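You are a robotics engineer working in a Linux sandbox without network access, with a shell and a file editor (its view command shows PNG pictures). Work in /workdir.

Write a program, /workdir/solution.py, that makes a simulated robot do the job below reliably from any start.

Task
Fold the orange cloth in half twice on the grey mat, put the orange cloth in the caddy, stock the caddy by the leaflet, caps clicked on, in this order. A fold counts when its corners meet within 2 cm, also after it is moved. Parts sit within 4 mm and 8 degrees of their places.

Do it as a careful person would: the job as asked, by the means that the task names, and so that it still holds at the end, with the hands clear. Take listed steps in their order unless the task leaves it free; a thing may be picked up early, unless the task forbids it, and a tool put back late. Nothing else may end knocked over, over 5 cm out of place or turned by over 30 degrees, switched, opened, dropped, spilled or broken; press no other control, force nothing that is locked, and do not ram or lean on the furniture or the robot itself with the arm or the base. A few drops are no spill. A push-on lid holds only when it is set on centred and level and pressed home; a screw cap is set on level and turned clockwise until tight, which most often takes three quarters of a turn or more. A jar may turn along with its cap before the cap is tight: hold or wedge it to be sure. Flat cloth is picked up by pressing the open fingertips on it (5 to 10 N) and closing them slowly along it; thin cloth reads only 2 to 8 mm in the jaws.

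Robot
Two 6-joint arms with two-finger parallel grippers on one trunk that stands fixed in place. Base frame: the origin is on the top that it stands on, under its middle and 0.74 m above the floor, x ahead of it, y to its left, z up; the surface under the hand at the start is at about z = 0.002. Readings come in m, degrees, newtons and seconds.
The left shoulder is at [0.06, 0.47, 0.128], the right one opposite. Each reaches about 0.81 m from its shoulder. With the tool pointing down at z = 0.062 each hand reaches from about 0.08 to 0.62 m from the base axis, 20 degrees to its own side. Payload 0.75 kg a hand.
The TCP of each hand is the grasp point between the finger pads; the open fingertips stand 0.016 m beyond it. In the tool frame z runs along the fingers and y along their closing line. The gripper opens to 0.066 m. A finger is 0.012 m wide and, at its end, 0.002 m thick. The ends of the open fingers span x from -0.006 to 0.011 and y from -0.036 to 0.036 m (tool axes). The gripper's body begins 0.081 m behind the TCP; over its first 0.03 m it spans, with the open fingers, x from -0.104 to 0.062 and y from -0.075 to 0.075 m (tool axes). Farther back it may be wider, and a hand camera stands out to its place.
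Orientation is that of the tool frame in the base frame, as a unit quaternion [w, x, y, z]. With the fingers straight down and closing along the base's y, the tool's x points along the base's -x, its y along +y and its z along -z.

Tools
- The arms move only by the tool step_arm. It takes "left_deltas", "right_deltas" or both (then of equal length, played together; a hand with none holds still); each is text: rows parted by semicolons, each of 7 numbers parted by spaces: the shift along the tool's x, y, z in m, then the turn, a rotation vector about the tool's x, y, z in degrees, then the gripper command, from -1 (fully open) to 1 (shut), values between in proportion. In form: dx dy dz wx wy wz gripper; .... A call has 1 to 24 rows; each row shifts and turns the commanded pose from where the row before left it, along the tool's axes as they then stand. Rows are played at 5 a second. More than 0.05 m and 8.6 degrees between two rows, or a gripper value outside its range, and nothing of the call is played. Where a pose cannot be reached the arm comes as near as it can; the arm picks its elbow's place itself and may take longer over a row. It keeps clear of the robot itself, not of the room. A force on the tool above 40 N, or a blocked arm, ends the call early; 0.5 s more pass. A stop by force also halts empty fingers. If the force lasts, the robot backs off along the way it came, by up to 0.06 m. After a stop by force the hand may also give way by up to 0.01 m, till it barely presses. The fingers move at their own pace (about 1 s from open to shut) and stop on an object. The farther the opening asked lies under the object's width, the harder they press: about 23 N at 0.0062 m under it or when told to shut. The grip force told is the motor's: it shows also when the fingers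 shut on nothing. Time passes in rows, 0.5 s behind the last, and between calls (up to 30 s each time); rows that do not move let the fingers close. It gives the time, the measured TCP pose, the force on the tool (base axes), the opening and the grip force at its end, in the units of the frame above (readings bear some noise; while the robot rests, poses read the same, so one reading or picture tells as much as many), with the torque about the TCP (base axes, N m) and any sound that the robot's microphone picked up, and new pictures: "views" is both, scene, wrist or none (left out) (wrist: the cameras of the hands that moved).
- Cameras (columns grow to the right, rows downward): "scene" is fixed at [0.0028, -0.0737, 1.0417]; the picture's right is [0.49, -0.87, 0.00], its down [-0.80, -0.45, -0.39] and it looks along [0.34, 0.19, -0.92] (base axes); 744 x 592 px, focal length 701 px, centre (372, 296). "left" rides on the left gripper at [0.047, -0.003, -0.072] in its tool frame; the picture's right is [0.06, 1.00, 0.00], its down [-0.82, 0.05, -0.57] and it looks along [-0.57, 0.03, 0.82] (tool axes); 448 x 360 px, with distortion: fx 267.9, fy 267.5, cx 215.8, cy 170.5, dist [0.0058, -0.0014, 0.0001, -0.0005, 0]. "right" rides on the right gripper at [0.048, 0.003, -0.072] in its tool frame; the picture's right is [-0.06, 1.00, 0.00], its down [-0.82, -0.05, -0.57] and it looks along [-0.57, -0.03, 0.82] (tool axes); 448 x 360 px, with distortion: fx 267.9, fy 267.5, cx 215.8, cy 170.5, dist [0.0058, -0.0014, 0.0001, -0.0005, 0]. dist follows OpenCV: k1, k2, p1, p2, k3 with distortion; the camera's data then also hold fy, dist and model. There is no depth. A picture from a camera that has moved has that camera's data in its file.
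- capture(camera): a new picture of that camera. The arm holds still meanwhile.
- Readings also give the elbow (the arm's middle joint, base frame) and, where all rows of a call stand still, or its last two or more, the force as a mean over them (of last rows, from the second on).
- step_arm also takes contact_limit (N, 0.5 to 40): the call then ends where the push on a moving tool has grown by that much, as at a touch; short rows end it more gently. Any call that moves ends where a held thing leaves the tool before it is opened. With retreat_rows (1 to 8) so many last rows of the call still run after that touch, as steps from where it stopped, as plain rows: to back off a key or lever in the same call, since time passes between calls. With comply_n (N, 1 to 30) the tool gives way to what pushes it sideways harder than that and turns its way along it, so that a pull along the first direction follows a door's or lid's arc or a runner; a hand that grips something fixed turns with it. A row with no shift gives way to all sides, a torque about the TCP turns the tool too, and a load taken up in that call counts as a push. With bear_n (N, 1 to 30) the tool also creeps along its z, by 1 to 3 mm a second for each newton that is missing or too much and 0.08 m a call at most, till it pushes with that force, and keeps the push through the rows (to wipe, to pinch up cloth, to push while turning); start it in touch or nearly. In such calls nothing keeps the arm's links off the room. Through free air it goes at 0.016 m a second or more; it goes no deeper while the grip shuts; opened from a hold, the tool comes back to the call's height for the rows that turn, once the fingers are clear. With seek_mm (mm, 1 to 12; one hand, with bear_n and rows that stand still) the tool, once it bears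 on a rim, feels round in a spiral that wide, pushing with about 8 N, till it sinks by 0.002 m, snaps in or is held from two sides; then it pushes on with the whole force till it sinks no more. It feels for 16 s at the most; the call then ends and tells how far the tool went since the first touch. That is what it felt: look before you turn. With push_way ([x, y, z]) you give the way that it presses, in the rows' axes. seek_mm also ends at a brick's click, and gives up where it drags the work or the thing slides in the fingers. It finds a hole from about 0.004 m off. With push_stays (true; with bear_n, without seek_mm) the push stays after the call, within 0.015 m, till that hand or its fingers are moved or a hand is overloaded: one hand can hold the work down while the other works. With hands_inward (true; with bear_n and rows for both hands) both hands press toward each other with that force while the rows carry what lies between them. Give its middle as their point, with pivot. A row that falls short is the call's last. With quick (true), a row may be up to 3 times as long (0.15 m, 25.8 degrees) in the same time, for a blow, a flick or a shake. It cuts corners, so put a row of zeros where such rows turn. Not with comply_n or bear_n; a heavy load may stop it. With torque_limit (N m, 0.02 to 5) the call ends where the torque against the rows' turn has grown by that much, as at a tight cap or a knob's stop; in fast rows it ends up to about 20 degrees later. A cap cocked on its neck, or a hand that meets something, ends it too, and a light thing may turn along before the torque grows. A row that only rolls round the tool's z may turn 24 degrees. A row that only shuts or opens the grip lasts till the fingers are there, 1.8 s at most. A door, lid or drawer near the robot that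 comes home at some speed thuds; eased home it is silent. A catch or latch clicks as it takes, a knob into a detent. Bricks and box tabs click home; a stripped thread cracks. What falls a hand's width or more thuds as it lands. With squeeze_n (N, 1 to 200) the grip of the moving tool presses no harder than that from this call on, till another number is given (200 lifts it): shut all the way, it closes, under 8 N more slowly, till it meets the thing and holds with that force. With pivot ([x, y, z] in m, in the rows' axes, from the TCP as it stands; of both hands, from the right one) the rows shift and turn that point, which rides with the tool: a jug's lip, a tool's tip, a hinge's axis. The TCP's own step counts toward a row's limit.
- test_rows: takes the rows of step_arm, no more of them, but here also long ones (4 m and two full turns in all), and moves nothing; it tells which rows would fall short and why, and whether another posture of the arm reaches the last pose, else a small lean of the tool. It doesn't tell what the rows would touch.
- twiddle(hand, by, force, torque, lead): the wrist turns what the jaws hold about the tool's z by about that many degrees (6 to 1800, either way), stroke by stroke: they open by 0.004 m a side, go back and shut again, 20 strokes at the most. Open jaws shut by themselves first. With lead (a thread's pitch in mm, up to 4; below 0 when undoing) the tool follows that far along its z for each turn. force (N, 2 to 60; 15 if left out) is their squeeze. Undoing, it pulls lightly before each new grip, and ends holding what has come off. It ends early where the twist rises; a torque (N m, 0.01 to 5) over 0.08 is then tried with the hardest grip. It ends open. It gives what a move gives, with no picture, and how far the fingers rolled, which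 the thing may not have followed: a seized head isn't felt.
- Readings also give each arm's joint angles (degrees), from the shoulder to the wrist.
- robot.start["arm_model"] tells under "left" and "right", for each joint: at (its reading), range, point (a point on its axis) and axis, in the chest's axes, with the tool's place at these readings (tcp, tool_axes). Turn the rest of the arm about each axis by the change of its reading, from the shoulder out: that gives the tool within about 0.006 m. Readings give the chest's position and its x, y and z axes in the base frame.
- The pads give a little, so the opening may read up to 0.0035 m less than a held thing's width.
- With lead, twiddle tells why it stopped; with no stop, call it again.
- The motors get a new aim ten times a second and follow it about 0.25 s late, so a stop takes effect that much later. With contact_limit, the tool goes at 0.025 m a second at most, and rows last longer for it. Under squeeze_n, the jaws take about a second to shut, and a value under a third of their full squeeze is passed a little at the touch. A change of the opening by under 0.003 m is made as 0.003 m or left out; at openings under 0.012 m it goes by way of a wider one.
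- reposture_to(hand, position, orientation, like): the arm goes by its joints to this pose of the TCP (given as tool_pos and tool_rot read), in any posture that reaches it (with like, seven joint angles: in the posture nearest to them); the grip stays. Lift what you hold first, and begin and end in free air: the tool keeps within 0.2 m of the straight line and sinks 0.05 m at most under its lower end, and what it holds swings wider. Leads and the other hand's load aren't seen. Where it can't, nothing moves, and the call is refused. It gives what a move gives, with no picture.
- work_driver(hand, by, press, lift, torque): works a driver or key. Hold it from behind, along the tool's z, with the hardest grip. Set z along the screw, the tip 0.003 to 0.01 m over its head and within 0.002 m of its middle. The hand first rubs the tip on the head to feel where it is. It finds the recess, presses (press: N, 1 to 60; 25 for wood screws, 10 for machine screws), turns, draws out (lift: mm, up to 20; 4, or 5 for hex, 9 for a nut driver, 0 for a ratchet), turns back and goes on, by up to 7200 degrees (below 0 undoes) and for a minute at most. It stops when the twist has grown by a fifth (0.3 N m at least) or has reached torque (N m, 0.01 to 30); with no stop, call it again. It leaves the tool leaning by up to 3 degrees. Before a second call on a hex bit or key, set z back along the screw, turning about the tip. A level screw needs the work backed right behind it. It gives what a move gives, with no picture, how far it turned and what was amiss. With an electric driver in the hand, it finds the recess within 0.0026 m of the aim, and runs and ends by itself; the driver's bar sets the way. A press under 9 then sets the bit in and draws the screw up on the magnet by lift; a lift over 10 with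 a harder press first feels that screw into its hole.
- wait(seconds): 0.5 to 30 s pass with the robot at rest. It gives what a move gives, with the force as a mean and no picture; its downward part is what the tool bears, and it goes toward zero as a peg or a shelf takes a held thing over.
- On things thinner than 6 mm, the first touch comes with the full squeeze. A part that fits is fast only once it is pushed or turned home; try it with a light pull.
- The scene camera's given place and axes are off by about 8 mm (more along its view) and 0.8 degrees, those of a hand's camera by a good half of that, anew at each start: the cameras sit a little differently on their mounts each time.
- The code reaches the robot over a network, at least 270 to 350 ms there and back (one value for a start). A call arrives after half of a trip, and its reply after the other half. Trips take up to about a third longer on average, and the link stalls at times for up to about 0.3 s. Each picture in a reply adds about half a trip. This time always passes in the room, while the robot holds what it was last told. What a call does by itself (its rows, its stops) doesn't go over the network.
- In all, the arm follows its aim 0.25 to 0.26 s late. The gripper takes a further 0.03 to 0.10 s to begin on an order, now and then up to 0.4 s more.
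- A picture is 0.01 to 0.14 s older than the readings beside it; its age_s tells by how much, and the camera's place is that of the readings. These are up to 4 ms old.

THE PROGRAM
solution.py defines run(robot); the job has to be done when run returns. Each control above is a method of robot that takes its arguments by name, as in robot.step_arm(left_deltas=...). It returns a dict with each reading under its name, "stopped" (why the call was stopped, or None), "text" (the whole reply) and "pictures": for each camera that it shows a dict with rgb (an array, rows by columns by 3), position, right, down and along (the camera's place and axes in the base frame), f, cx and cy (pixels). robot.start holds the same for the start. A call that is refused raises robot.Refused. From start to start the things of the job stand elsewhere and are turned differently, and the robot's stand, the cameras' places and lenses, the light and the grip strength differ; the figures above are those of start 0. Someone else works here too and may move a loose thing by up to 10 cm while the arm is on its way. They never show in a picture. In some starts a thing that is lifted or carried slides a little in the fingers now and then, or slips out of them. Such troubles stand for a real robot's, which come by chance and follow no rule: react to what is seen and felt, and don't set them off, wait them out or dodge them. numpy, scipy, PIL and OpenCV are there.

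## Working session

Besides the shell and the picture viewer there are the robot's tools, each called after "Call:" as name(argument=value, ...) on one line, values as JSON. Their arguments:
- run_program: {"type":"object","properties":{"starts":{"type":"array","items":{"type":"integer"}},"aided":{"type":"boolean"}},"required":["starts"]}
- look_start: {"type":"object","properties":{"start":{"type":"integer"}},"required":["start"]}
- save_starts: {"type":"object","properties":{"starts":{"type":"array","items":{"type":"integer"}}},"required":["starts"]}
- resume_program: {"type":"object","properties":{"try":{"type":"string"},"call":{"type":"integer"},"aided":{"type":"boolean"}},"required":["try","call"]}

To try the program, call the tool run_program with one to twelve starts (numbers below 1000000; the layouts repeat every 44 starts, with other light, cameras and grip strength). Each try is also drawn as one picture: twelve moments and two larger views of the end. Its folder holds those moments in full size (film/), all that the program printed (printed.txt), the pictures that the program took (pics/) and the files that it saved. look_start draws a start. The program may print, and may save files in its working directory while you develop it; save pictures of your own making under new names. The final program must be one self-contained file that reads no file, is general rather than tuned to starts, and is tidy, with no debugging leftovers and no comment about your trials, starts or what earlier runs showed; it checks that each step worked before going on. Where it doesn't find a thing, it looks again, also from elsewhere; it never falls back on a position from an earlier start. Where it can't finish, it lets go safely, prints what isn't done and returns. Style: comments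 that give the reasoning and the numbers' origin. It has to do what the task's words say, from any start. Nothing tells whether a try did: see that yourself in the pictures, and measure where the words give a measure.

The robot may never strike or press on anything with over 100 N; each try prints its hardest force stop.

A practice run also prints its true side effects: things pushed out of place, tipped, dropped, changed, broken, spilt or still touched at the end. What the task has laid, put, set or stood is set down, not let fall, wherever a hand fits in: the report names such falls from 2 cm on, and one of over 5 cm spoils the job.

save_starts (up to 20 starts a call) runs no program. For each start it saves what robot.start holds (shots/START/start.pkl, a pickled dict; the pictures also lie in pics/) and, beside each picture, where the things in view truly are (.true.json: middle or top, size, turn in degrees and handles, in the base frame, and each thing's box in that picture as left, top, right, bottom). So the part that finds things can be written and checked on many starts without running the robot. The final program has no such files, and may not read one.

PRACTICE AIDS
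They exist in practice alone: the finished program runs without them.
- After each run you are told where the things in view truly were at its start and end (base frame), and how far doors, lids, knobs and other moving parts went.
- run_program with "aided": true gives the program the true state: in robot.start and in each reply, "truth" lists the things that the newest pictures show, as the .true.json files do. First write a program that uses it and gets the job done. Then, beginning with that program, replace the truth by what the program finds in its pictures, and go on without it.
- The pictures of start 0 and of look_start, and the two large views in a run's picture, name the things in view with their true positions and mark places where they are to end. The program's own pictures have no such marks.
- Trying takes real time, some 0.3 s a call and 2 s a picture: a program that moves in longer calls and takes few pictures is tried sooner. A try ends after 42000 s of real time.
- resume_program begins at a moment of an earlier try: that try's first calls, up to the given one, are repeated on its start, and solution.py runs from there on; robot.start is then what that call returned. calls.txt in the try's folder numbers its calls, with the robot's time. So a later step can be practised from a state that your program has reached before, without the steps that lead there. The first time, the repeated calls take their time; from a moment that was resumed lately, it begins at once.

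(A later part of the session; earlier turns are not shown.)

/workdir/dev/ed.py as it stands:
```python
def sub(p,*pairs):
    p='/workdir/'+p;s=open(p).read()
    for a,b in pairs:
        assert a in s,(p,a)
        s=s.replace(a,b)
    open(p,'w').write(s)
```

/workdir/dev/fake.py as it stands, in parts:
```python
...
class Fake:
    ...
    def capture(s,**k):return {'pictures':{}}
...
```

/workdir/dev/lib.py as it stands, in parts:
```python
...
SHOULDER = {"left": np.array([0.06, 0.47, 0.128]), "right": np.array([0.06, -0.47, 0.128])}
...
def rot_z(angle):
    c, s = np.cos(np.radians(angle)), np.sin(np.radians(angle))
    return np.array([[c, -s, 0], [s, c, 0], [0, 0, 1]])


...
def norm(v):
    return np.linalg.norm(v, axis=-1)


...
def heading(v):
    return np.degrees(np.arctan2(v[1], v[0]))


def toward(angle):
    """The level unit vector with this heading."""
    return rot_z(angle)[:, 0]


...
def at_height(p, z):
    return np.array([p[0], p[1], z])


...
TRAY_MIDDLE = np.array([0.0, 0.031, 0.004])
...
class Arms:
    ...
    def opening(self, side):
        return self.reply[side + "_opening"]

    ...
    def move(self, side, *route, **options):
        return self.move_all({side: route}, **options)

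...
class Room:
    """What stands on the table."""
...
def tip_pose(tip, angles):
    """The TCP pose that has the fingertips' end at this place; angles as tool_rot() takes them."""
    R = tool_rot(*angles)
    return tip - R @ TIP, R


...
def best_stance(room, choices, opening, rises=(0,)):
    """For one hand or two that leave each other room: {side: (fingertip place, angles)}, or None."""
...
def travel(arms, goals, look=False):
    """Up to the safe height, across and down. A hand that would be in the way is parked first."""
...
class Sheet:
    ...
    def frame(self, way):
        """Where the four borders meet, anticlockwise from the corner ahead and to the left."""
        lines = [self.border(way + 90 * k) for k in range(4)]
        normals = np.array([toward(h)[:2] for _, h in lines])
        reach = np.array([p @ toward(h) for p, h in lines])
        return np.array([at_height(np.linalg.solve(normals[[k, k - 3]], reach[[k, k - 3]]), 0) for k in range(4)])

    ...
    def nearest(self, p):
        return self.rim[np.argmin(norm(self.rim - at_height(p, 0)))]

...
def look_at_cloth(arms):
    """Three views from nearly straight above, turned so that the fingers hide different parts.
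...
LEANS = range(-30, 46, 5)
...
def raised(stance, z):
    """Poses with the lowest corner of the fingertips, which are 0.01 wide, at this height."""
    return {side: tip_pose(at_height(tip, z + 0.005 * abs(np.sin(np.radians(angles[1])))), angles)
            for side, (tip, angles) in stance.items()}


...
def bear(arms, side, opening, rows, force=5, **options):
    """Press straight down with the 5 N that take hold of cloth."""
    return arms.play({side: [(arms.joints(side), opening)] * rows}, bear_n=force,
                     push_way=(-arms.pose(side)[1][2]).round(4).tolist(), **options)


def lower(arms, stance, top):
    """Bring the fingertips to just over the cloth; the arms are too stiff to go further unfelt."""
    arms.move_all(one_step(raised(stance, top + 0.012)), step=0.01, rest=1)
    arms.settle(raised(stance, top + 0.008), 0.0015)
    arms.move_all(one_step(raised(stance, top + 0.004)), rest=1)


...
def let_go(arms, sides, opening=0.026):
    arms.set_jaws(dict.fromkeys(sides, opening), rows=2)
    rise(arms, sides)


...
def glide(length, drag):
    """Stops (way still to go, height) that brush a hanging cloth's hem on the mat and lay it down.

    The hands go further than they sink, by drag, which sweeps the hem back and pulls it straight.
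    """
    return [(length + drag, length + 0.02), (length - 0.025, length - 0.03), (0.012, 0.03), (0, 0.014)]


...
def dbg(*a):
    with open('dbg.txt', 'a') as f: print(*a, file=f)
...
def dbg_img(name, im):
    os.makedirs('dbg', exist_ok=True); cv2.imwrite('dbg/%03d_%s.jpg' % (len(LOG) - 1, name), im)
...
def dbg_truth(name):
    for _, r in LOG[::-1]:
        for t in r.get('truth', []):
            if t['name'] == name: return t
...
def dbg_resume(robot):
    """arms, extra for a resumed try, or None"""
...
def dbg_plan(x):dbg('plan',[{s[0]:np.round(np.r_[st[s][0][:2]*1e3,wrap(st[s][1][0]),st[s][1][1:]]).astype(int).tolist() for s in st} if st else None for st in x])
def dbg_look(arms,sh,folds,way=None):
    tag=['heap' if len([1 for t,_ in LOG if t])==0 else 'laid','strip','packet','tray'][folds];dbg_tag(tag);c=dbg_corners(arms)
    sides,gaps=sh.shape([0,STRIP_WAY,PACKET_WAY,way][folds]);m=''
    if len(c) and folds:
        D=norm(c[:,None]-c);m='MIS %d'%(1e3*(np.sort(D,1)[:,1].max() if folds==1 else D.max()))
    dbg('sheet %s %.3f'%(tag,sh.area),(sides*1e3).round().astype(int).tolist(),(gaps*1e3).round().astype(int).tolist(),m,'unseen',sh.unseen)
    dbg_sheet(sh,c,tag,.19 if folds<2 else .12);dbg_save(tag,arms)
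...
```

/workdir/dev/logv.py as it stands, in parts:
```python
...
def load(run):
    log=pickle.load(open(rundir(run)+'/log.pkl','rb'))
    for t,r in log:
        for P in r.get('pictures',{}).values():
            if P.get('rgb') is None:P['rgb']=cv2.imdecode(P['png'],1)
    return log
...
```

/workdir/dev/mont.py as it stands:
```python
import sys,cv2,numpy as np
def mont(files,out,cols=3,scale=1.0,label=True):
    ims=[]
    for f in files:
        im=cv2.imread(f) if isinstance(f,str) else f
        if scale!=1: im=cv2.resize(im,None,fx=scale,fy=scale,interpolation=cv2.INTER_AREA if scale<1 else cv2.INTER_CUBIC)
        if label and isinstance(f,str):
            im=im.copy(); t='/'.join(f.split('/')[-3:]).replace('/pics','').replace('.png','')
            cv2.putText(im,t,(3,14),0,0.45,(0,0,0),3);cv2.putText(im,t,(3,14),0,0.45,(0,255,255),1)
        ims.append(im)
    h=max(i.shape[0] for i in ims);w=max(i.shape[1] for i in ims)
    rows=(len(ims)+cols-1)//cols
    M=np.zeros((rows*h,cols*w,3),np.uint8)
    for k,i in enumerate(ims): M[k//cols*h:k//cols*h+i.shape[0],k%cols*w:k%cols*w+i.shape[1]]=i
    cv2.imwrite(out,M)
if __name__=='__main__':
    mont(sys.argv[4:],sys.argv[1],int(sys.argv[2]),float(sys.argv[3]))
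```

```bash
cd /workdir; grep -n "^class \|^def \|^    def \|^[A-Z_]* = \|^[A-Z_, ]* = " src/b_view.py | cut -c1-170; cat dev/c.sh; cat dev/cl3.py | sed -n '/def stow/,/^def /p' | cut -c1-220
```

```text
7:MAT_HALF = np.array([0.21, 0.19])
8:MAT_TOP = 0.002
9:BLOCK = (np.array([-0.1, -0.125, 0.0]), np.array([0.1, -0.063, 0.024]))
10:TRAY = (np.array([-0.1, -0.063, 0.0]), np.array([0.1, 0.125, 0.034]))
11:TRAY_MIDDLE = np.array([0.0, 0.031, 0.004])
12:TRAY_HALF = np.array([0.096, 0.09])
13:SOCKETS = np.array([[x, -0.094, 0.024] for x in (-0.07025, -0.01925, 0.02875, 0.07075)])
14:SOCKET_RADII = (0.0165, 0.0215, 0.013, 0.0175)
15:SOCKET_DEPTH = 0.02
19:WOOD = np.array([0.25, -0.48])
22:class Edges:
25:    def __init__(self, rows):
29:def box_edges(low, high, spacing=0.009):
41:MAT_EDGES = Edges(r for r in box_edges(np.r_[-MAT_HALF, 0], np.r_[MAT_HALF, MAT_TOP])
43:CADDY_EDGES = Edges(r for r in box_edges(*BLOCK) + box_edges(*TRAY) if r[0][1] != TRAY[0][1])
44:RIM_EDGES = Edges((centre + radius * toward(a), toward(a + 90), -toward(a), -toward(a))
48:def finger_lines(opening, sign):
55:def finger_edges(opening):
66:def read_pose(reply, side):
71:def sample(image, pixels, order=1, outside=None):
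76:def blobs(mask, least):
83:def grow(mask, pixels):
89:class View:
92:    def __init__(self, reply, side, world):
111:    def balance(self):
123:    def place(self):
139:    def from_tool(self, points):
142:    def for_arm(self, point):
147:    def depth(self, points):
150:    def pixels(self, points):
156:    def rays(self, pixels):
161:    def on_plane(self, pixels, z):
165:    def sees(self, points):
168:    def find_edges(self, points, along, outward, image, span, least, free=None):
189:    def slopes(self, points, normals):
196:    def teal(self):
199:    def grey(self):
202:    def orange(self):
206:def moved(pose, change):
211:def difference(pose, other):
218:ZEROS, SAG, STAND, MOUNT, FOCAL = slice(0, 6), slice(6, 12), slice(12, 18), slice(18, 24), 24
219:ARM_SPREAD = np.r_[1.5, 1, 1.2, 2.5, 2.5, 2, 0.01, 0.04, 0.4, 0.7, 0.7, 2,
221:PLAY = np.r_[0.8, 0.8, 0.8, 0.15, 0.15, 0.15]
223:THING_SPREAD = {"mat": np.r_[30, 30, 0.05, 0.01, 0.01, 6], "caddy": np.r_[30, 30, 0.6, 0.15, 0.15, 8]}
224:NUDGE = np.r_[3, 3, 0.05, 0.01, 0.01, 1.5]     # it slides easily, so every fit allows for this much
225:SLOTS = {"left": slice(0, 25), "right": slice(25, 50), "mat": slice(50, 56), "caddy": slice(56, 62)}
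228:class World:
231:    def __init__(self):
236:    def arm(self, side):
239:    def pose(self, thing):
242:    def point(self, thing, own):
246:    def own(self, thing, points):
250:    def put(self, thing, x, y, yaw):
258:    def tool_pose(self, side, joints, play=np.zeros(6), errors=None):
265:    def joints_for(self, side, pose):
272:    def camera_pose(self, side, tool, errors=None):
277:    def learn_cast(self, views):
289:    def sightings(self, view, thing, span):
319:    def adjust(self, views, things, spans, keep=True):
346:    def equations(self, view, things, span):
366:                J = -rigid(slopes, points - view.at) @ motion
380:    def support(self, views, thing):
385:    def copy(self):
388:    def restore(self, saved, views=()):
395:class Map:
398:    def __init__(self, low, high, cell):
402:    def points(self, z):
406:    def to_table(self, cells, z):
410:    def to_cells(self, points):
413:    def warp(self, view, image, z):
419:TABLE = Map((-0.1, -0.65), (0.7, 0.65), 0.005)
422:def find_rectangle(views, colour, half, z):
444:WIDE = (30, 22, 16, 11, 8, 6, 4, 3, 3)      # 6 degrees of error are 28 pixels
445:CLOSE = (8, 5, 3, 3)
448:def caddy_in_place(world, views, spans=WIDE[2:]):
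460:def find_caddy(world, views, others=()):
# c.sh run : one line per start
for d in /workdir/runs/$1*; do echo -n "${d##*_start}: "; grep -h '^sheet\|^## \(pair\|toss\|MISS\|GONE\|STOP\)\|Trouble:\|Error' $d/dbg.txt | sed 's/^## //; s/^sheet \(.\)[a-z]* \([0-9.]*\) .*\] \(MIS \([0-9]*\)\)\? unseen.*/\1\2(\4)/; s/()//; s/\([a-z]\)0\./\1./; s/pair /P/' | cut -c1-60 | tr '\n' ' '; echo; done
def stow(arms,room,sh):
    q=sh.frame(10);inw=heading(q[3]-q[1]);tip=at_height(q[1]+toward(inw)*.022,.003);w=arms.world
    st=best_stance(room,{'left':[(0,tip,(inw+f,l,0)) for f in(0,180) for l in LEANS]},WEDGE,(0,.05));show([st])
    yaw=heading(w.pose('caddy')[1][:,0]);way=135+wrap(yaw,90);mid=w.point('caddy',TRAY_MIDDLE);L=SIDE/2*2**.5-.022
    end=mid+toward(way)*(L-SIDE/4*2**.5)
    plan=plan_laying(room,st,{'left':end},{'left':wrap(way+180-inw)},way,[(L+.01,L+.075),(L+.01,L+.02),(L-.04,L-.025),(.012,.035),(0,.013)]);show(plan)
    travel(arms,{'right':PARKED['right']})
    if not take(arms,st,WEDGE,.003):return
    for k in range(2):arms.move('left',tip_pose(*plan[k]['left']),step=.015,rest=3);scene(arms,'hang')
    for k in range(2,6):arms.move('left',tip_pose(*plan[k]['left']),step=.01);k in(3,5) and scene(arms,'low')
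    let_go(arms,['left'],.05);dbg_tag('tray');travel(arms,{'left':looking_at(mid,-30,-15,.22)},look=True);c=tcorners(arms)
    v=arms.view('left');dbg_sheet(Sheet([v],mid),c,'tray');dbg_save('tray',arms)
```

```bash
cd /workdir; bash dev/c.sh 027 | cut -c1-600; cat dev/x15.py; cat dev/fake.py | head -60
```

```text
0: l.433 P161 3-0 l.789 P188 1-0 l.763 P148 x-2 l.507 P230 1~-2 GONE l.507 P275 x-2 l.751 P199 0~-1 l.881 l.908 l.961 l.995 P121 3-2 <run_path>.Trouble: the cloth is not folded 
1: l.368 P139 3-2 l.939 l1.016 l.975 l1.027 s.522(10) p.220(95) toss right l.328 P182 x-x l.892 l.914 <run_path>.Trouble: the cloth is not folded 
13: l.274 P201 x-2 l.915 l.990 l.999 l1.029 s.520(12) STOP stopped in row 8 (left hand): the arm was blocked (hand p.272(215) toss right l.405 P231 2~-x l.490 P194 2~-3 MISS [0.001, 0.0023] l.485 P261 2-x <run_path>.Trouble: the cloth is not folded 
14: l.409 toss right l.338 <run_path>.Trouble: the cloth lies out of reach 
2: l.282 P168 3-2 l.962 l1.016 l1.019 l1.018 l1.019 l1.019 P136 0-1 l.933 l.944 l1.019 <run_path>.Trouble: the cloth is not folded 
4: l.411 P147 3-0 l1.002 l1.025 s.525(15) toss right l.344 P122 2-1 l.865 l.875 l.874 l.883 P161 3-0~ l.925 <run_path>.Trouble: the cloth is not folded 
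6: l.297 P160 3-2 GONE l.297 P213 0-2 l.413 P182 0-1~ l.887 l.907 l.977 l1.012 P150 3-2 l.935 l.945 l.938 <run_path>.Trouble: the cloth is not folded 
7: l.355 P184 3-0 GONE l.355 P238 1~-x l.523 P142 3-2 l.909 l.932 l.926 l.930 P143 0-3~ l.935 l1.003 l.996 <run_path>.Trouble: the cloth is not folded 
def main(robot):
    arms,e=dbg_resume(robot);room=Room(arms.world);room.feet,room.stocked=e['feet'],e['stocked']
    global LEAFLET
    LEAFLET=[l for l in LEAFLET if l[0] not in room.stocked]
    stock(arms,room)
"""a robot that only adds up its rows, for catching exceptions"""
import sys;sys.path.insert(0,'/workdir/dev')
from replay import *
class Fake:
    Refused=Exception
    def __init__(s,reply):
        s.start=dict(reply);s.start['pictures']={};s.r=dict(s.start);s.n=0;s.pose={k:read_pose(reply,k) for k in SHOULDER}
    def step_arm(s,**k):
        r=dict(s.r);s.n+=1
        for side in SHOULDER:
            if side+'_deltas' not in k:continue
            p,R=s.pose[side];rows=k[side+'_deltas'].split(';');assert len(rows)<=24
            for row in rows:
                v=np.array(row.split(),float);assert norm(v[:3])<=.05 and norm(v[3:6])<=8.6,v
                p=p+R@v[:3];R=R@rot(v[3:6]);q=inverse(side,p,R)
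                if not reachable(side,p,R,0):print('unreachable',side,p,q)
            s.pose[side]=p,R;r[side+'_tool_pos']=p;r[side+'_tool_rot']=np.roll(Rotation.from_matrix(R).as_quat(),1)
            r[side+'_opening']=max(.002,(1-v[6])/2*.066);r[side+'_grasp_force']=20.
        r['stopped']=None;r['text']='';r['time_s']+=len(rows)*.2+.8;s.r=r;return r
    def capture(s,**k):return {'pictures':{}}
def state(run,name):
    f=sorted(glob.glob(rundir(run)+f'/state_{name}_*.pkl'))[0];k,wd,a,e=pickle.load(open(f,'rb'));w=World();vars(w).update(wd);return w,int(f[:-4].split('_')[-1])
def sheet_at(run,name,log=None,n=3):
    w,i=state(run,name);log=log or load(run);off=0
    l=open(rundir(run)+'/dbg.txt').readline().split()
    if l[0]=='resumed':off=int(l[1][:-4].split('_')[-1])
    vs=[View(r,'right',w) for t,r in log[:i-off+1] if 'right' in r.get('pictures',{})][-n:]
    w.adjust(vs,('mat','caddy'),CLOSE,keep=False);return Sheet.seen_in(vs,np.array([.37,-.12,0])),w,log[i-off][1]
import glob
```

```bash
cd /workdir; ls runs | tr '\n' ' ' | cut -c1-3000; echo; ls runs/*/state_packet* runs/*/state_tray* 2>/dev/null; grep -h "^sheet packet\|^cloth" runs/019_start5/dbg.txt runs/018_start10/dbg.txt | tail -12 | cut -c1-200; cat dev/sv.py; cat dev/build.py
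```

```text
002_start0 003_start0 003_start2 003_start3 003_start5 004_start0 004_start3 005_start0 005_start1 005_start14 006_start0 006_start1 006_start14 007_start0 008_start0 009_start0 010_start0 011_start0 012_start10 012_start11 012_start2 012_start3 012_start4 012_start5 012_start6 012_start7 012_start8 012_start9 013_start8 014_start0 015_start0 016_start0 017_start0 017_start10 017_start7 017_start8 018_start0 018_start10 018_start7 018_start8 019_start0 019_start1 019_start2 019_start3 019_start4 019_start5 019_start6 019_start7 020_start2 021_start2 022_start2 023_start0 023_start1 023_start2 023_start3 023_start4 023_start5 023_start6 023_start7 023_start8 023_start9 024_start0 024_start1 024_start10 024_start11 024_start4 024_start8 025_start0 025_start11 025_start12 025_start2 025_start3 025_start6 026_start3 027_start0 027_start1 027_start13 027_start14 027_start2 027_start4 027_start6 027_start7 

runs/018_start0/state_packet_115.pkl
runs/018_start10/state_packet_116.pkl
runs/019_start1/state_packet_100.pkl
runs/019_start1/state_tray_123.pkl
runs/019_start5/state_packet_91.pkl
runs/019_start5/state_tray_113.pkl
runs/027_start1/state_packet_114.pkl
runs/027_start13/state_packet_118.pkl
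cloth [[0.515, 0.081, 0.246], [0.54, 0.082, 0.245], [0.447, 0.055, 0.001], [0.435, 0.04, 0.034]] 0.13 0.258 sides [0.23  0.025 0.263 0.038] {}
cloth [[0.478, 0.115, 0.15], [0.516, 0.106, 0.138], [0.447, 0.055, 0.004], [0.442, 0.058, 0.038]] 0.18 0.155 sides [0.131 0.041 0.159 0.034] {}
cloth [[0.385, 0.211, 0.016], [0.417, 0.193, 0.016], [0.437, 0.048, 0.012], [0.423, 0.072, 0.031]] 0.27 0.053 sides [0.145 0.037 0.146 0.034] {}
cloth [[390, 202, 16], [423, 185, 18], [441, 42, 12], [427, 66, 30]] 0.27 0.053 sides [141  37 144  33] diag [167 120]
cloth [[293, -90, 3], [357, -139, 3], [496, -185, 5], [439, 23, 4]] 0.4 0.058 sides [185  81 146 216] diag [224 182]
cloth [[206, 38, 3], [211, -238, 10], [454, -247, 3], [470, 27, 3]] 0.91 0.024 sides [264 276 243 274] diag [378 371]
cloth [[206, 38, 3], [211, -238, 10], [458, -247, 3], [483, 22, 4]] 0.94 0.022 sides [277 276 247 270] diag [380 376]
cloth [[198, 38, 3], [199, -238, 10], [454, -247, 4], [475, 27, 4]] 0.97 0.019 sides [277 276 255 275] diag [383 383]
cloth [[458, -34, 3], [314, -272, 3], [320, -266, 6], [440, -14, 6]] 0.53 0.014 sides [ 27 278   9 279] diag [270 287]
cloth [[396, -159, 32], [394, -161, 32], [386, -164, 46], [383, -137, 31]] 0.08 0.17 sides [26  3 16 31] diag [18 26]
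cloth [[324, -194, 3], [316, -200, 3], [314, -207, 8], [314, -172, 3]] 0.15 0.121 sides [24 10  9 35] diag [17 28]
cloth [[349, -170, 3], [347, -173, 4], [351, -163, 9], [335, -155, 3]] 0.28 0.021 sides [21  4 12 19] diag [ 9 22]
"""sv.py 'runglob,runglob' pattern cols scale : montage of saved debug images"""
import sys,glob;sys.path.insert(0,'/workdir/dev')
from mont import mont
fs=[f for r in sys.argv[1].split(',') for d in sorted(glob.glob('/workdir/runs/'+r)) for f in sorted(set(g for p in sys.argv[2].split(',') for g in glob.glob(d+'/dbg/*'+p+'*.jpg')))]
mont(fs,'/workdir/dev/v/a.png',int(sys.argv[3]),float(sys.argv[4]),False);print(len(fs))
"""build.py dev [experiment.py] | final | lib"""
import sys,glob,re
parts=[open(f).read().rstrip('\n')+'\n' for f in sorted(glob.glob('/workdir/src/*.py'))]
src='\n\n'.join(parts)
if sys.argv[1]=='final':
    src='\n'.join(l for l in src.split('\n') if not l.rstrip().endswith('#DBG'))
    assert 'dbg' not in src.lower()
    open('/workdir/solution.py','w').write(src)
else:
    src=src.replace('def run(robot):','def main(robot):')+'\n\n'+open('/workdir/dev/hook.py').read()
    open('/workdir/dev/lib.py','w').write(src)
    if sys.argv[1]=='dev':
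        if len(sys.argv)>2:src+='\n\n'+open(sys.argv[2]).read()
        src+='\n\ndef run(robot):\n    dev_run(robot, main)\n'
        open('/workdir/solution.py','w').write(src)
compile(src,'s','exec')
```

```bash
cd /workdir; sed -n 85,205p src/b_view.py
```

```text
    disc = cv2.getStructuringElement(cv2.MORPH_ELLIPSE, (2 * abs(pixels) + 1,) * 2)
    return (cv2.dilate if pixels > 0 else cv2.erode)(mask.astype(np.uint8), disc) > 0


class View:
    """A hand camera's picture with the best estimate of where it was taken."""

    def __init__(self, reply, side, world):
        picture = reply["pictures"][side]
        self.side, self.world, self.rgb = side, world, picture["rgb"]
        self.shape = self.rgb.shape[:2]
        self.opening = reply[side + "_opening"]
        p, R = read_pose(reply, side)
        self.joints = inverse(side, p, R)
        axes = np.array([picture["right"], picture["down"], picture["along"]]).T
        self.given_mount = R.T @ (picture["position"] - p), R.T @ axes
        self.given_focal = np.array([picture["f"], picture.get("fy", picture["f"])])
        self.centre = np.array([picture["cx"], picture["cy"]]) - 0.5
        self.radial = picture.get("dist", [0.0])[0]
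        self.play = np.zeros(6)     # what the arm's model misses in this one posture
        self.covered = np.zeros(self.shape, bool)   # by parts, which hide the caddy's edges
        self.smooth = cv2.GaussianBlur(self.rgb.astype(np.float32), (0, 0), 0.7) + 4
        world.mounts.setdefault(side, self.given_mount)
        self.balance()
        self.place()

    def balance(self):
        cast = self.world.casts.get(self.side, np.zeros(2))
        image = self.smooth * np.exp([-cast[0], 0, -cast[1]]).astype(np.float32)
        red, green, blue = np.moveaxis(image, 2, 0)
        level = image.mean(axis=2)
        self.light = np.log(level)
        self.red, self.blue = np.log(red / green), np.log(blue / green)
        # Differences instead of ratios keep a blurred edge in its place.
        self.tealness, self.warmth = (green - red) / level, (red - blue) / level
        wood = (np.abs(self.red - WOOD[0]) < 0.12) & (np.abs(self.blue - WOOD[1]) < 0.15)
        self.table_light = np.median(self.light[wood] if wood.mean() > 0.02 else self.light)

    def place(self):
        """Take up the newest calibration."""
        self.tool = self.world.tool_pose(self.side, self.joints, self.play)
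        self.at, self.axes = self.world.camera_pose(self.side, self.tool)
        self.focal = self.given_focal * (1 + self.world.arm(self.side)[FOCAL] / 100)
        mask = np.zeros(self.shape, np.uint8)
        for sign in (-1, 1):
            near, far, outer, inner = finger_lines(self.opening, sign)
            # The last two corners take in the bulge at the finger's root.
            corners = [near, far, far + inner * 0.085, near + outer * 0.055,
                       near + outer * 0.046 + [0.005, 0, 0], near + outer * 0.046 + [0.005, sign * 0.05, 0],
                       near + outer * 0.07 + [-0.03, sign * 0.05, 0]]
            outline = self.pixels(self.from_tool(np.array(corners)))
            cv2.fillConvexPoly(mask, cv2.convexHull(np.round(outline).astype(np.int32)), 1)
        self.free = ~grow(mask, 3)

    def from_tool(self, points):
        return self.tool[0] + points @ self.tool[1].T

    def for_arm(self, point):
        """Where the arm has to aim, from about this posture, to meet a point seen here."""
        p, R = self.world.tool_pose(self.side, self.joints)
        return p + R @ ((point - self.tool[0]) @ self.tool[1])

    def depth(self, points):
        return (points - self.at) @ self.axes[:, 2]

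    def pixels(self, points):
        local = (points - self.at) @ self.axes
        flat = local[..., :2] / np.maximum(local[..., 2:], 0.005)
        bulge = 1 + self.radial * np.minimum((flat ** 2).sum(-1, keepdims=True), 2)
        return flat * bulge * self.focal + self.centre

    def rays(self, pixels):
        flat = (np.asarray(pixels, float) - self.centre) / self.focal
        flat = flat / (1 + self.radial * (flat ** 2).sum(-1, keepdims=True))
        return np.concatenate([flat, np.ones_like(flat[..., :1])], axis=-1) @ self.axes.T

    def on_plane(self, pixels, z):
        rays = self.rays(pixels)
        return self.at + rays * (z - self.at[2]) / np.minimum(rays[..., 2:], -1e-3)

    def sees(self, points):
        return (sample(self.free, self.pixels(points), 0, False) > 0) & (self.depth(points) > 0.02)

    def find_edges(self, points, along, outward, image, span, least, free=None):
        """Search across predicted edges for where the image falls most steeply going outward.

        Gives the indices of the points with such a fall, its pixels and the pixel normals.
        """
        start = self.pixels(points)
        tangent = unit(self.pixels(points + along * 1e-3) - start)
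        normal = tangent[:, ::-1] * [1, -1]
        normal *= np.sign(((self.pixels(points + outward * 1e-3) - start) * normal).sum(1))[:, None]
        steps = np.arange(-span - 2, span + 2.1, 0.5)
        line = start[:, None] + steps[None, :, None] * normal[:, None]
        profile = np.mean([sample(image, line + k * tangent[:, None]) for k in (-1.5, 0, 1.5)], 0)
        steps, fall = steps[2:-2], profile[:, :-4] - profile[:, 4:]
        fall = fall * sample(self.free if free is None else free, line[:, 2:-2], 0, False)
        peak = np.argmax(fall * (1 - 0.3 * np.abs(steps) / span), 1).clip(1, len(steps) - 2)
        before, top, after = (fall[np.arange(len(points)), peak + k] for k in (-1, 0, 1))
        shift = 0.25 * (before - after) / np.minimum(before - 2 * top + after, -1e-6)
        found = start + (steps[peak] + shift.clip(-0.5, 0.5))[:, None] * normal
        good = np.flatnonzero((top > least) & (before > 0) & (after > 0) & (self.depth(points) > 0.02))
        return good, found[good], normal[good]

    def slopes(self, points, normals):
        """How far the points' pixels move along the normals for a m of their own motion."""
        local = (points - self.at) @ self.axes
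        scaled = normals * self.focal / local[:, 2:]
        along = -(scaled * local[:, :2]).sum(1, keepdims=True) / local[:, 2:]
        return np.hstack([scaled, along]) @ self.axes.T

    def teal(self):
        return (self.red < -0.3) & (self.blue > -0.42) & (self.blue < 0.1 - 0.1 * self.red)

    def grey(self):
        return (np.abs(self.red) < 0.15) & (np.abs(self.blue) < 0.25)

    def orange(self):
        return (self.red > 0.2 - 0.36 * self.blue) & (self.blue < -0.2) & (self.red < -1.5 * self.blue)
```

```bash
cd /workdir; ls runs/019_start5/dbg runs/019_start1/dbg | tr '\n' ' '; python3 dev/sv.py '019_start5,019_start1' 'packet,hang,low,tray' 7 0.33; for r in 019_start5 019_start1 018_start10 018_start0; do echo $r; grep -h "^cloth" runs/$r/dbg.txt | tail -7 | cut -c1-150; done
```

```text
runs/019_start1/dbg: 027_S_heap.jpg 047_S_laid.jpg 059_S_tug.jpg 079_S_strip.jpg 100_S_packet.jpg 123_S_tray.jpg  runs/019_start5/dbg: 029_S_heap.jpg 051_S_laid.jpg 070_S_strip.jpg 091_S_packet.jpg 113_S_tray.jpg 4
019_start5
cloth [[222, -253, 3], [231, -233, 14], [379, -6, 5], [357, -9, 4]] 0.51 0.023 sides [278  24 271  22] diag [292 257]
cloth [[291, -79, 3], [313, -68, 18], [304, -89, 4], [311, -66, 3]] 0.27 0.026 sides [24 29 27 24] diag [16 15]
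cloth [[0.289, -0.073, 0.244], [0.321, -0.072, 0.248], [0.3, -0.084, 0.004], [0.284, -0.064, 0.006]] 0.11 0.255 sides [0.238 0.032 0.245 0.026] {}
cloth [[0.515, 0.081, 0.246], [0.54, 0.082, 0.245], [0.447, 0.055, 0.001], [0.435, 0.04, 0.034]] 0.13 0.258 sides [0.23  0.025 0.263 0.038] {}
cloth [[0.478, 0.115, 0.15], [0.516, 0.106, 0.138], [0.447, 0.055, 0.004], [0.442, 0.058, 0.038]] 0.18 0.155 sides [0.131 0.041 0.159 0.034] {}
cloth [[0.385, 0.211, 0.016], [0.417, 0.193, 0.016], [0.437, 0.048, 0.012], [0.423, 0.072, 0.031]] 0.27 0.053 sides [0.145 0.037 0.146 0.034] {}
cloth [[390, 202, 16], [423, 185, 18], [441, 42, 12], [427, 66, 30]] 0.27 0.053 sides [141  37 144  33] diag [167 120]
019_start1
cloth [[364, 29, 6], [227, -208, 10], [231, -218, 3], [371, 21, 3]] 0.51 0.016 sides [ 11 274  13 277] diag [281 271]
cloth [[301, -31, 3], [303, -33, 10], [333, -195, 3], [335, -134, 5]] 0.32 0.051 sides [108   8 164  61] diag [166 105]
cloth [[0.297, -0.027, 0.261], [0.303, -0.026, 0.259], [0.289, -0.055, 0.031], [0.262, -0.039, 0.033]] 0.11 0.268 sides [0.231 0.006 0.23  0.031] {}
cloth [[0.479, 0.185, 0.262], [0.486, 0.186, 0.261], [0.462, 0.142, 0.029], [0.424, 0.155, 0.034]] 0.13 0.268 sides [0.236 0.007 0.237 0.04 ] {}
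cloth [[0.45, 0.215, 0.172], [0.456, 0.216, 0.169], [0.476, 0.135, 0.009], [0.435, 0.145, 0.003]] 0.18 0.172 sides [0.184 0.007 0.18  0.043] {}
cloth [[0.358, 0.314, 0.035], [0.364, 0.315, 0.032], [0.466, 0.126, 0.007], [0.435, 0.145, 0.003]] 0.35 0.057 sides [0.188 0.007 0.216 0.037] {}
cloth [[355, 314, 25], [362, 312, 26], [468, 122, 7], [437, 141, 3]] 0.36 0.052 sides [193   7 219  37] diag [224 189]
018_start10
cloth [[206, 38, 3], [211, -238, 10], [454, -247, 3], [470, 27, 3]] 0.91 0.024 sides [264 276 243 274] diag [378 371]
cloth [[206, 38, 3], [211, -238, 10], [458, -247, 3], [483, 22, 4]] 0.94 0.022 sides [277 276 247 270] diag [380 376]
cloth [[198, 38, 3], [199, -238, 10], [454, -247, 4], [475, 27, 4]] 0.97 0.019 sides [277 276 255 275] diag [383 383]
cloth [[458, -34, 3], [314, -272, 3], [320, -266, 6], [440, -14, 6]] 0.53 0.014 sides [ 27 278   9 279] diag [270 287]
cloth [[396, -159, 32], [394, -161, 32], [386, -164, 46], [383, -137, 31]] 0.08 0.17 sides [26  3 16 31] diag [18 26]
cloth [[324, -194, 3], [316, -200, 3], [314, -207, 8], [314, -172, 3]] 0.15 0.121 sides [24 10  9 35] diag [17 28]
cloth [[349, -170, 3], [347, -173, 4], [351, -163, 9], [335, -155, 3]] 0.28 0.021 sides [21  4 12 19] diag [ 9 22]
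018_start0
cloth [[211, 13, 3], [213, -249, 3], [453, -273, 3], [448, -2, 3]] 0.9 0.023 sides [237 262 241 271] diag [375 341]
cloth [[227, 19, 3], [214, -250, 3], [468, -267, 3], [452, -3, 7]] 0.9 0.023 sides [226 269 255 265] diag [374 343]
cloth [[221, 21, 3], [200, -256, 3], [465, -272, 3], [451, -3, 5]] 0.92 0.022 sides [231 278 265 269] diag [381 356]
cloth [[449, -41, 3], [317, -287, 4], [319, -292, 6], [452, -51, 3]] 0.51 0.017 sides [ 10 279   6 275] diag [283 272]
cloth [[317, -72, 3], [302, -172, 6], [385, -168, 31], [376, -156, 34]] 0.15 0.168 sides [107 101  87  15] diag [121  81]
cloth [[204, -113, 3], [244, -175, 3], [303, -225, 3], [307, -206, 3]] 0.2 0.12 sides [139  74  77  19] diag [149  70]
cloth [[203, -119, 3], [228, -157, 18], [345, -191, 3], [347, -184, 4]] 0.36 0.037 sides [158  48 123   7] diag [159 123]
```

View /workdir/dev/v/a.png

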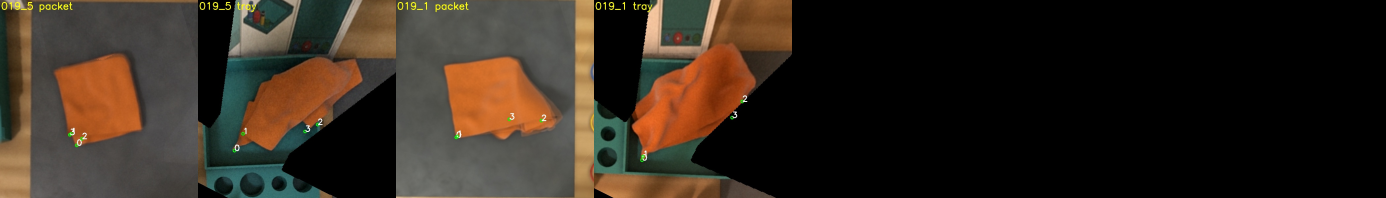

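```bash
cd /workdir; ls shots | tr '\n' ' '; cat > dev/g1.py <<'E'
import json,glob,sys;sys.path.insert(0,'/workdir/dev')
from lib import *
for d in sorted(glob.glob('/workdir/shots/*'),key=lambda s:int(s.split('/')[-1])):
    T={}
    for f in glob.glob(d+'/**/*.true.json',recursive=True):
        j=json.load(open(f));j=j if isinstance(j,list) else j.get('things',j)
        for t in j:T[t['name']]=t
    m=T['grey mat'];c=T.get('teal cleaning caddy')
    if not c:print(d,'no caddy');continue
    R=rot_z(c['yaw']);p=at_height(c['centre'],0);tr=p+R@TRAY_MIDDLE
    K=np.array([p+R@[x,y,0] for x in(-.1,.1) for y in(-.125,.125)])
    print(d.split('/')[-1],'mat',m['top'][:2],m.get('yaw'),'caddy',c['centre'][:2],c['yaw'],'tray',tr[:2].round(3),'ymin %.3f gap %.3f'%(K[:,1].min(),K[:,1].min()-m['top'][1]-.21),'L %.2f R %.2f'%tuple(norm((tr-SHOULDER[s])[:2]) for s in SHOULDER))
E
python3 dev/build.py lib; python3 dev/g1.py
```

```text
0 1 10 11 12 13 14 15 16 17 18 19 2 3 4 5 6 7 8 9 0 mat [0.375, -0.195] -90.0 caddy [0.415, 0.15] -90.0 tray [0.446 0.15 ] ymin 0.050 gap 0.035 L 0.50 R 0.73Traceback (most recent call last):
  File "/workdir/dev/g1.py", line 8, in <module>
    m=T['grey mat'];c=T.get('teal cleaning caddy')
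      ~^^^^^^^^^^^^
KeyError: 'grey mat'
```

```bash
cd /workdir; sed -i "s/    m=T\['grey mat'\];c=T.get('teal cleaning caddy')/    m=T.get('grey mat');c=T.get('teal cleaning caddy')/; s/if not c:print(d,'no caddy')/if not (c and m):print(d,'no caddy',list(T))/" dev/g1.py; python3 dev/g1.py | cut -c1-200; ls shots/1 shots/1/pics
```

```text
0 mat [0.375, -0.195] -90.0 caddy [0.415, 0.15] -90.0 tray [0.446 0.15 ] ymin 0.050 gap 0.035 L 0.50 R 0.73
/workdir/shots/1 no caddy ['orange cloth', 'caddy', 'white spray bottle', 'red air blower', 'yellow swab tube', 'green putty pot', 'blue bottle cap', 'black tube cap', 'green pot lid', 'blue data plug
2 mat [0.375, -0.145] -90.0 caddy [0.424, 0.183] -180.0 tray [0.424 0.152] ymin 0.058 gap -0.007 L 0.48 R 0.72
3 mat [0.375, -0.145] -90.0 caddy [0.415, 0.2] -90.0 tray [0.446 0.2  ] ymin 0.100 gap 0.035 L 0.47 R 0.77
4 mat [0.375, -0.145] -90.0 caddy [0.415, 0.2] -90.0 tray [0.446 0.2  ] ymin 0.100 gap 0.035 L 0.47 R 0.77
5 mat [0.375, -0.195] -90.0 caddy [0.415, 0.15] -90.0 tray [0.446 0.15 ] ymin 0.050 gap 0.035 L 0.50 R 0.73
6 mat [0.375, -0.145] -90.0 caddy [0.415, 0.2] -90.0 tray [0.446 0.2  ] ymin 0.100 gap 0.035 L 0.47 R 0.77
7 mat [0.375, -0.195] -90.0 caddy [0.415, 0.15] -90.0 tray [0.446 0.15 ] ymin 0.050 gap 0.035 L 0.50 R 0.73
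8 mat [0.375, -0.095] -90.0 caddy [0.415, 0.25] -90.0 tray [0.446 0.25 ] ymin 0.150 gap 0.035 L 0.44 R 0.82
9 mat [0.375, -0.145] -90.0 caddy [0.415, 0.2] -90.0 tray [0.446 0.2  ] ymin 0.100 gap 0.035 L 0.47 R 0.77
10 mat [0.375, -0.145] -90.0 caddy [0.415, 0.2] -90.0 tray [0.446 0.2  ] ymin 0.100 gap 0.035 L 0.47 R 0.77
11 mat [0.375, -0.145] -90.0 caddy [0.415, 0.2] -90.0 tray [0.446 0.2  ] ymin 0.100 gap 0.035 L 0.47 R 0.77
12 mat [0.375, -0.145] -90.0 caddy [0.415, 0.2] -90.0 tray [0.446 0.2  ] ymin 0.100 gap 0.035 L 0.47 R 0.77
13 mat [0.375, -0.145] -90.0 caddy [0.415, 0.2] -90.0 tray [0.446 0.2  ] ymin 0.100 gap 0.035 L 0.47 R 0.77
14 mat [0.375, -0.145] -90.0 caddy [0.394, 0.126] 175.0 tray [0.391 0.095] ymin -0.007 gap -0.072 L 0.50 R 0.66
/workdir/shots/15 no caddy ['orange cloth', 'grey mat', 'caddy', 'white spray bottle', 'red air blower', 'yellow swab tube', 'green putty pot', 'blue bottle cap', 'black tube cap', 'green pot lid', 'b
16 mat [0.375, -0.195] -90.0 caddy [0.415, 0.15] -90.0 tray [0.446 0.15 ] ymin 0.050 gap 0.035 L 0.50 R 0.73
/workdir/shots/17 no caddy ['orange cloth', 'caddy', 'white spray bottle', 'red air blower', 'yellow swab tube', 'green putty pot', 'blue bottle cap', 'black tube cap', 'green pot lid', 'blue data plu
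/workdir/shots/18 no caddy ['orange cloth', 'caddy', 'white spray bottle', 'red air blower', 'yellow swab tube', 'green putty pot', 'blue bottle cap', 'black tube cap', 'green pot lid', 'blue data lea
19 mat [0.375, -0.145] -90.0 caddy [0.415, 0.2] -90.0 tray [0.446 0.2  ] ymin 0.100 gap 0.035 L 0.47 R 0.77
shots/1:
pics
start.pkl

shots/1/pics:
000_left.json
000_left.png
000_left.true.json
000_right.json
000_right.png
000_right.true.json
000_scene.json
000_scene.png
000_scene.true.json
```

```bash
cd /workdir; cat > dev/x17.py <<'E'
def scene(arms,tag):
    r=arms.robot.capture(camera='scene');P=r['pictures']['scene'];t=dbg_truth('orange cloth');c=np.array(t['own_corners']);D=norm(c[:,None]-c)
    m=np.array(t['centre'])-P['position'];u=int(P['cx']+P['f']*(m@P['right'])/(m@P['along']));v=int(P['cy']+P['f']*(m@P['down'])/(m@P['along']))
    im=np.pad(P['rgb'][...,::-1],((200,200),(200,200),(0,0)))[v+100:v+300,u+100:u+300];im=cv2.resize(np.ascontiguousarray(im),(600,600),interpolation=cv2.INTER_CUBIC)
    cv2.putText(im,tag+' %d'%(D.max()*1e3),(3,40),0,1.4,(0,255,255),3);dbg_img('S_'+tag,im);dbg('scene',tag,'MIS %d'%(D.max()*1e3),(c*1e3).round().astype(int).tolist(),t['top_z'],t['size'] if 'size' in t else '')
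def main(robot):
    arms,e=dbg_resume(robot);room=Room(arms.world);S='right'
    sh=look_at_cloth(arms);dbg_look(arms,sh,2);q=sh.frame(10);mid=(q[0]+q[3])/2;way=heading(q[0]-q[3])-90
    edge=sh.edge(mid-toward(way)*.05,way)
    if MODE=='edge':
        op=.046;ch=[(0,at_height(edge-toward(way)*(op/2-.008),.002),(way+f,l,0)) for f in(90,-90) for l in LEANS]
    if MODE=='pleat':
        op=.05;ch=[(0,at_height(edge-toward(way)*.008,.008),(way+f,l,0)) for f in(0,180) for l in LEANS]
    st=best_stance(room,{S:ch},op,(0,.05));dbg_plan([st])
    arms.jaws[S]=op;travel(arms,raised(st,.06));lower(arms,st,.005);bear(arms,S,op,5,squeeze_n=200);scene(arms,'down');bear(arms,S,0,1,squeeze_n=20);dbg('pinch',arms.opening(S))
    tip,ang=st[S]
    for z in(.05,.1,.16):
        arms.move(S,tip_pose(at_height(tip,z)-toward(way)*max(0,z-.05)*.6,ang),step=.01,rest=2,tied=True);scene(arms,'z%d'%(z*100));dbg(arms.opening(S))
    end=tip+toward(way)*.02
    for back,z in glide(.135,.02):arms.move(S,tip_pose(at_height(end-toward(way)*back,z),ang),step=.012,tied=True)
    scene(arms,'low');let_go(arms,[S],.03);sh=look_at_cloth(arms);dbg_look(arms,sh,2)
MODE='edge'
E
python3 dev/build.py dev dev/x17.py
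```

```text
(no output)
```

Call:
resume_program(try="019_start5", call=91, aided=true)

```text
start 5: the program ran to its end; ended at 337 s after 27 calls; force stops 0; side effects: none; picture: runs/028_start5/film.png
truly, at the start (base frame, m): orange cloth middle [0.409, -0.186, 0.019], its own corners [[0.304, -0.223, 0.003], [0.385, -0.245, 0.003], [0.477, -0.261, 0.003], [0.405, -0.045, 0.004]], 36% lying open; grey mat top [0.375, -0.195, 0.002], turned -90.0 degrees; caddy top [0.446, 0.15, 0.004], turned -90.0 degrees; white spray bottle middle [0.244, 0.242, 0.048], turned 36.0 degrees; red air blower middle [0.126, 0.255, 0.059], turned 9.0 degrees; yellow swab tube middle [0.368, 0.372, 0.039], turned 106.0 degrees; green putty pot middle [0.124, -0.021, 0.022], turned -134.0 degrees; blue bottle cap middle [0.388, 0.309, 0.015], turned 91.0 degrees; black tube cap middle [0.239, 0.339, 0.009], turned 135.0 degrees; green pot lid middle [0.335, 0.313, 0.008], turned 176.0 degrees; teal cleaning caddy middle [0.415, 0.15, 0.017], turned -90.0 degrees; leaflet middle [0.644, 0.235, 0.133], turned -90.0 degrees
truly, at the end (base frame, m): orange cloth middle [0.398, -0.115, 0.01], its own corners [[0.325, -0.054, 0.003], [0.357, -0.035, 0.006], [0.326, -0.074, 0.004], [0.334, -0.06, 0.003]], 26% lying open; grey mat top [0.375, -0.195, 0.002], turned -90.0 degrees; caddy top [0.448, 0.159, 0.004], turned -87.0 degrees; white spray bottle middle [0.244, 0.242, 0.048], turned 36.0 degrees; red air blower middle [0.126, 0.255, 0.059], turned 9.0 degrees; yellow swab tube middle [0.368, 0.372, 0.039], turned 106.0 degrees; green putty pot middle [0.124, -0.021, 0.022], turned -134.0 degrees; blue bottle cap middle [0.388, 0.309, 0.015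], turned 91.0 degrees; black tube cap middle [0.239, 0.339, 0.009], turned 135.0 degrees; green pot lid middle [0.335, 0.313, 0.008], turned 176.0 degrees; teal cleaning caddy middle [0.417, 0.158, 0.017], turned -87.0 degrees; leaflet middle [0.644, 0.235, 0.133], turned -90.0 degrees; yellow data lead middle [0.33, -0.503, 0.002]; red data lead middle [0.233, -0.503, 0.002]
```

```bash
cd /workdir; grep -v '^ *[0-9]' runs/028_start5/dbg.txt | cut -c1-200; python3 dev/sv.py '028_start5' S_ 7 0.4
```

```text
resumed /workdir/runs/019_start5/state_packet_91.pkl 0.0006999999999999923
## packet
cloth [[291, -79, 3], [313, -68, 18], [304, -89, 4], [311, -66, 3]] 0.27 0.026 sides [24 29 27 24] diag [16 15]
sheet packet 0.284 [154, 143, 155, 142] [4, 8, 5, 10] MIS 28 unseen 0
saved packet 94 289.0
plan [{'r': [440, -109, 104, 0, 0]}]
scene down MIS 29 [[288, -74, 3], [310, -62, 18], [301, -84, 4], [308, -61, 3]] 0.023 
pinch 0.0064
scene z5 MIS 56 [[307, -60, 5], [343, -41, 13], [304, -81, 4], [314, -58, 3]] 0.058 
scene z10 MIS 52 [[316, -54, 4], [343, -39, 28], [313, -76, 5], [324, -52, 4]] 0.107 
scene z16 MIS 74 [[345, -54, 26], [328, -62, 63], [385, -58, 15], [358, -55, 31]] 0.163 
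scene low MIS 53 [[326, -55, 3], [360, -33, 8], [326, -74, 4], [336, -61, 5]] 0.037 
## packet
cloth [[328, -59, 3], [360, -40, 6], [329, -79, 4], [337, -65, 3]] 0.26 0.034 sides [11 37 50 16] diag [20 34]
sheet packet 0.267 [151, 178, 137, 128] [16, 24, 10, 6] MIS 49 unseen 0
saved packet 118 336.6
7
```

View /workdir/dev/v/a.png

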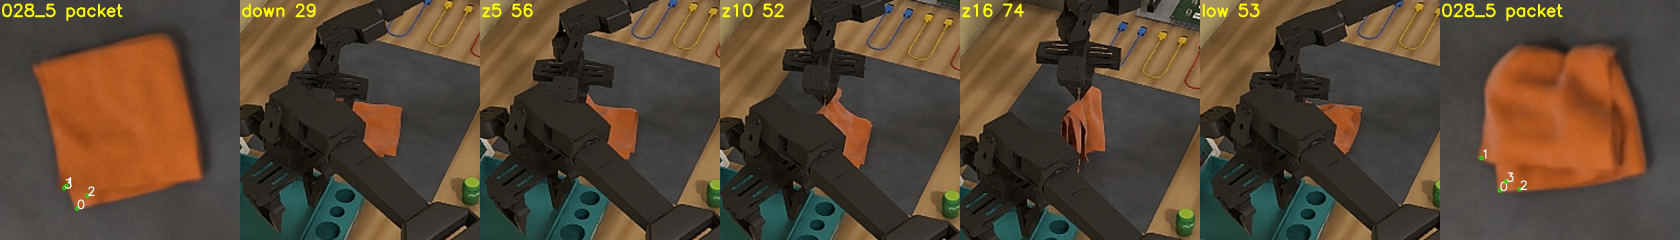

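```bash
cd /workdir; python3 - <<'E'
import sys;sys.path.insert(0,'dev')
from ed import sub
sub('dev/x17.py',("    st=best_stance(room,{S:ch}","""    L=.135
    if MODE=='corner':
        way=heading(q[3]-q[1]);c=sh.nearest(q[3]);L=.18
        op=.056;ch=[(0,at_height(q[3]-toward(way)*.024,.002),(way+f,l,0)) for f in(0,180) for l in LEANS]
    st=best_stance(room,{S:ch}"""),("glide(.135,.02)","glide(L,.02)"),("for z in(.05,.1,.16)","for z in(.05,.1,L+.025)"),("MODE='edge'\n","MODE='corner'\n"))
E
python3 dev/build.py dev dev/x17.py
```

```text
(no output)
```

Call:
resume_program(try="019_start5", call=91, aided=true)

```text
start 5: the program ran to its end; ended at 341 s after 27 calls; force stops 0; side effects: none; picture: runs/029_start5/film.png
truly, at the start (base frame, m): orange cloth middle [0.409, -0.186, 0.019], its own corners [[0.304, -0.223, 0.003], [0.385, -0.245, 0.003], [0.477, -0.261, 0.003], [0.405, -0.045, 0.004]], 36% lying open; grey mat top [0.375, -0.195, 0.002], turned -90.0 degrees; caddy top [0.446, 0.15, 0.004], turned -90.0 degrees; white spray bottle middle [0.244, 0.242, 0.048], turned 36.0 degrees; red air blower middle [0.126, 0.255, 0.059], turned 9.0 degrees; yellow swab tube middle [0.368, 0.372, 0.039], turned 106.0 degrees; green putty pot middle [0.124, -0.021, 0.022], turned -134.0 degrees; blue bottle cap middle [0.388, 0.309, 0.015], turned 91.0 degrees; black tube cap middle [0.239, 0.339, 0.009], turned 135.0 degrees; green pot lid middle [0.335, 0.313, 0.008], turned 176.0 degrees; teal cleaning caddy middle [0.415, 0.15, 0.017], turned -90.0 degrees; leaflet middle [0.644, 0.235, 0.133], turned -90.0 degrees
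truly, at the end (base frame, m): orange cloth middle [0.398, -0.118, 0.017], its own corners [[0.312, -0.072, 0.003], [0.333, -0.061, 0.011], [0.33, -0.073, 0.004], [0.334, -0.065, 0.004]], 21% lying open; grey mat top [0.375, -0.195, 0.002], turned -90.0 degrees; caddy top [0.448, 0.159, 0.004], turned -87.0 degrees; white spray bottle middle [0.244, 0.242, 0.048], turned 36.0 degrees; red air blower middle [0.126, 0.255, 0.059], turned 9.0 degrees; yellow swab tube middle [0.368, 0.372, 0.039], turned 106.0 degrees; green putty pot middle [0.124, -0.021, 0.022], turned -134.0 degrees; blue bottle cap middle [0.388, 0.309, 0.015], turned 91.0 degrees; black tube cap middle [0.239, 0.339, 0.009], turned 135.0 degrees; green pot lid middle [0.335, 0.313, 0.008], turned 176.0 degrees; teal cleaning caddy middle [0.417, 0.158, 0.017], turned -87.0 degrees; leaflet middle [0.644, 0.235, 0.133], turned -90.0 degrees; yellow data lead middle [0.33, -0.503, 0.002]; red data lead middle [0.233, -0.503, 0.002]
```

```bash
cd /workdir; sed -i "s/^MODE=.*/MODE='pleat'/" dev/x17.py; python3 dev/build.py dev dev/x17.py
```

```text
(no output)
```

Call:
resume_program(try="019_start5", call=91, aided=true)

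```text
start 5: the program ran to its end; ended at 345 s after 29 calls; force stops 0; side effects: none; picture: runs/030_start5/film.png
truly, at the start (base frame, m): orange cloth middle [0.409, -0.186, 0.019], its own corners [[0.304, -0.223, 0.003], [0.385, -0.245, 0.003], [0.477, -0.261, 0.003], [0.405, -0.045, 0.004]], 36% lying open; grey mat top [0.375, -0.195, 0.002], turned -90.0 degrees; caddy top [0.446, 0.15, 0.004], turned -90.0 degrees; white spray bottle middle [0.244, 0.242, 0.048], turned 36.0 degrees; red air blower middle [0.126, 0.255, 0.059], turned 9.0 degrees; yellow swab tube middle [0.368, 0.372, 0.039], turned 106.0 degrees; green putty pot middle [0.124, -0.021, 0.022], turned -134.0 degrees; blue bottle cap middle [0.388, 0.309, 0.015], turned 91.0 degrees; black tube cap middle [0.239, 0.339, 0.009], turned 135.0 degrees; green pot lid middle [0.335, 0.313, 0.008], turned 176.0 degrees; teal cleaning caddy middle [0.415, 0.15, 0.017], turned -90.0 degrees; leaflet middle [0.644, 0.235, 0.133], turned -90.0 degrees
truly, at the end (base frame, m): orange cloth middle [0.397, -0.117, 0.013], its own corners [[0.321, -0.057, 0.005], [0.357, -0.066, 0.003], [0.334, -0.108, 0.003], [0.352, -0.105, 0.003]], 21% lying open; grey mat top [0.375, -0.195, 0.002], turned -90.0 degrees; caddy top [0.448, 0.159, 0.004], turned -87.0 degrees; white spray bottle middle [0.244, 0.242, 0.048], turned 36.0 degrees; red air blower middle [0.126, 0.255, 0.059], turned 9.0 degrees; yellow swab tube middle [0.368, 0.372, 0.039], turned 106.0 degrees; green putty pot middle [0.124, -0.021, 0.022], turned -134.0 degrees; blue bottle cap middle [0.388, 0.309, 0.015], turned 91.0 degrees; black tube cap middle [0.239, 0.339, 0.009], turned 135.0 degrees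; green pot lid middle [0.335, 0.313, 0.008], turned 176.0 degrees; teal cleaning caddy middle [0.417, 0.158, 0.017], turned -87.0 degrees; leaflet middle [0.644, 0.235, 0.133], turned -90.0 degrees; yellow data lead middle [0.33, -0.503, 0.002]; red data lead middle [0.233, -0.503, 0.002]
```

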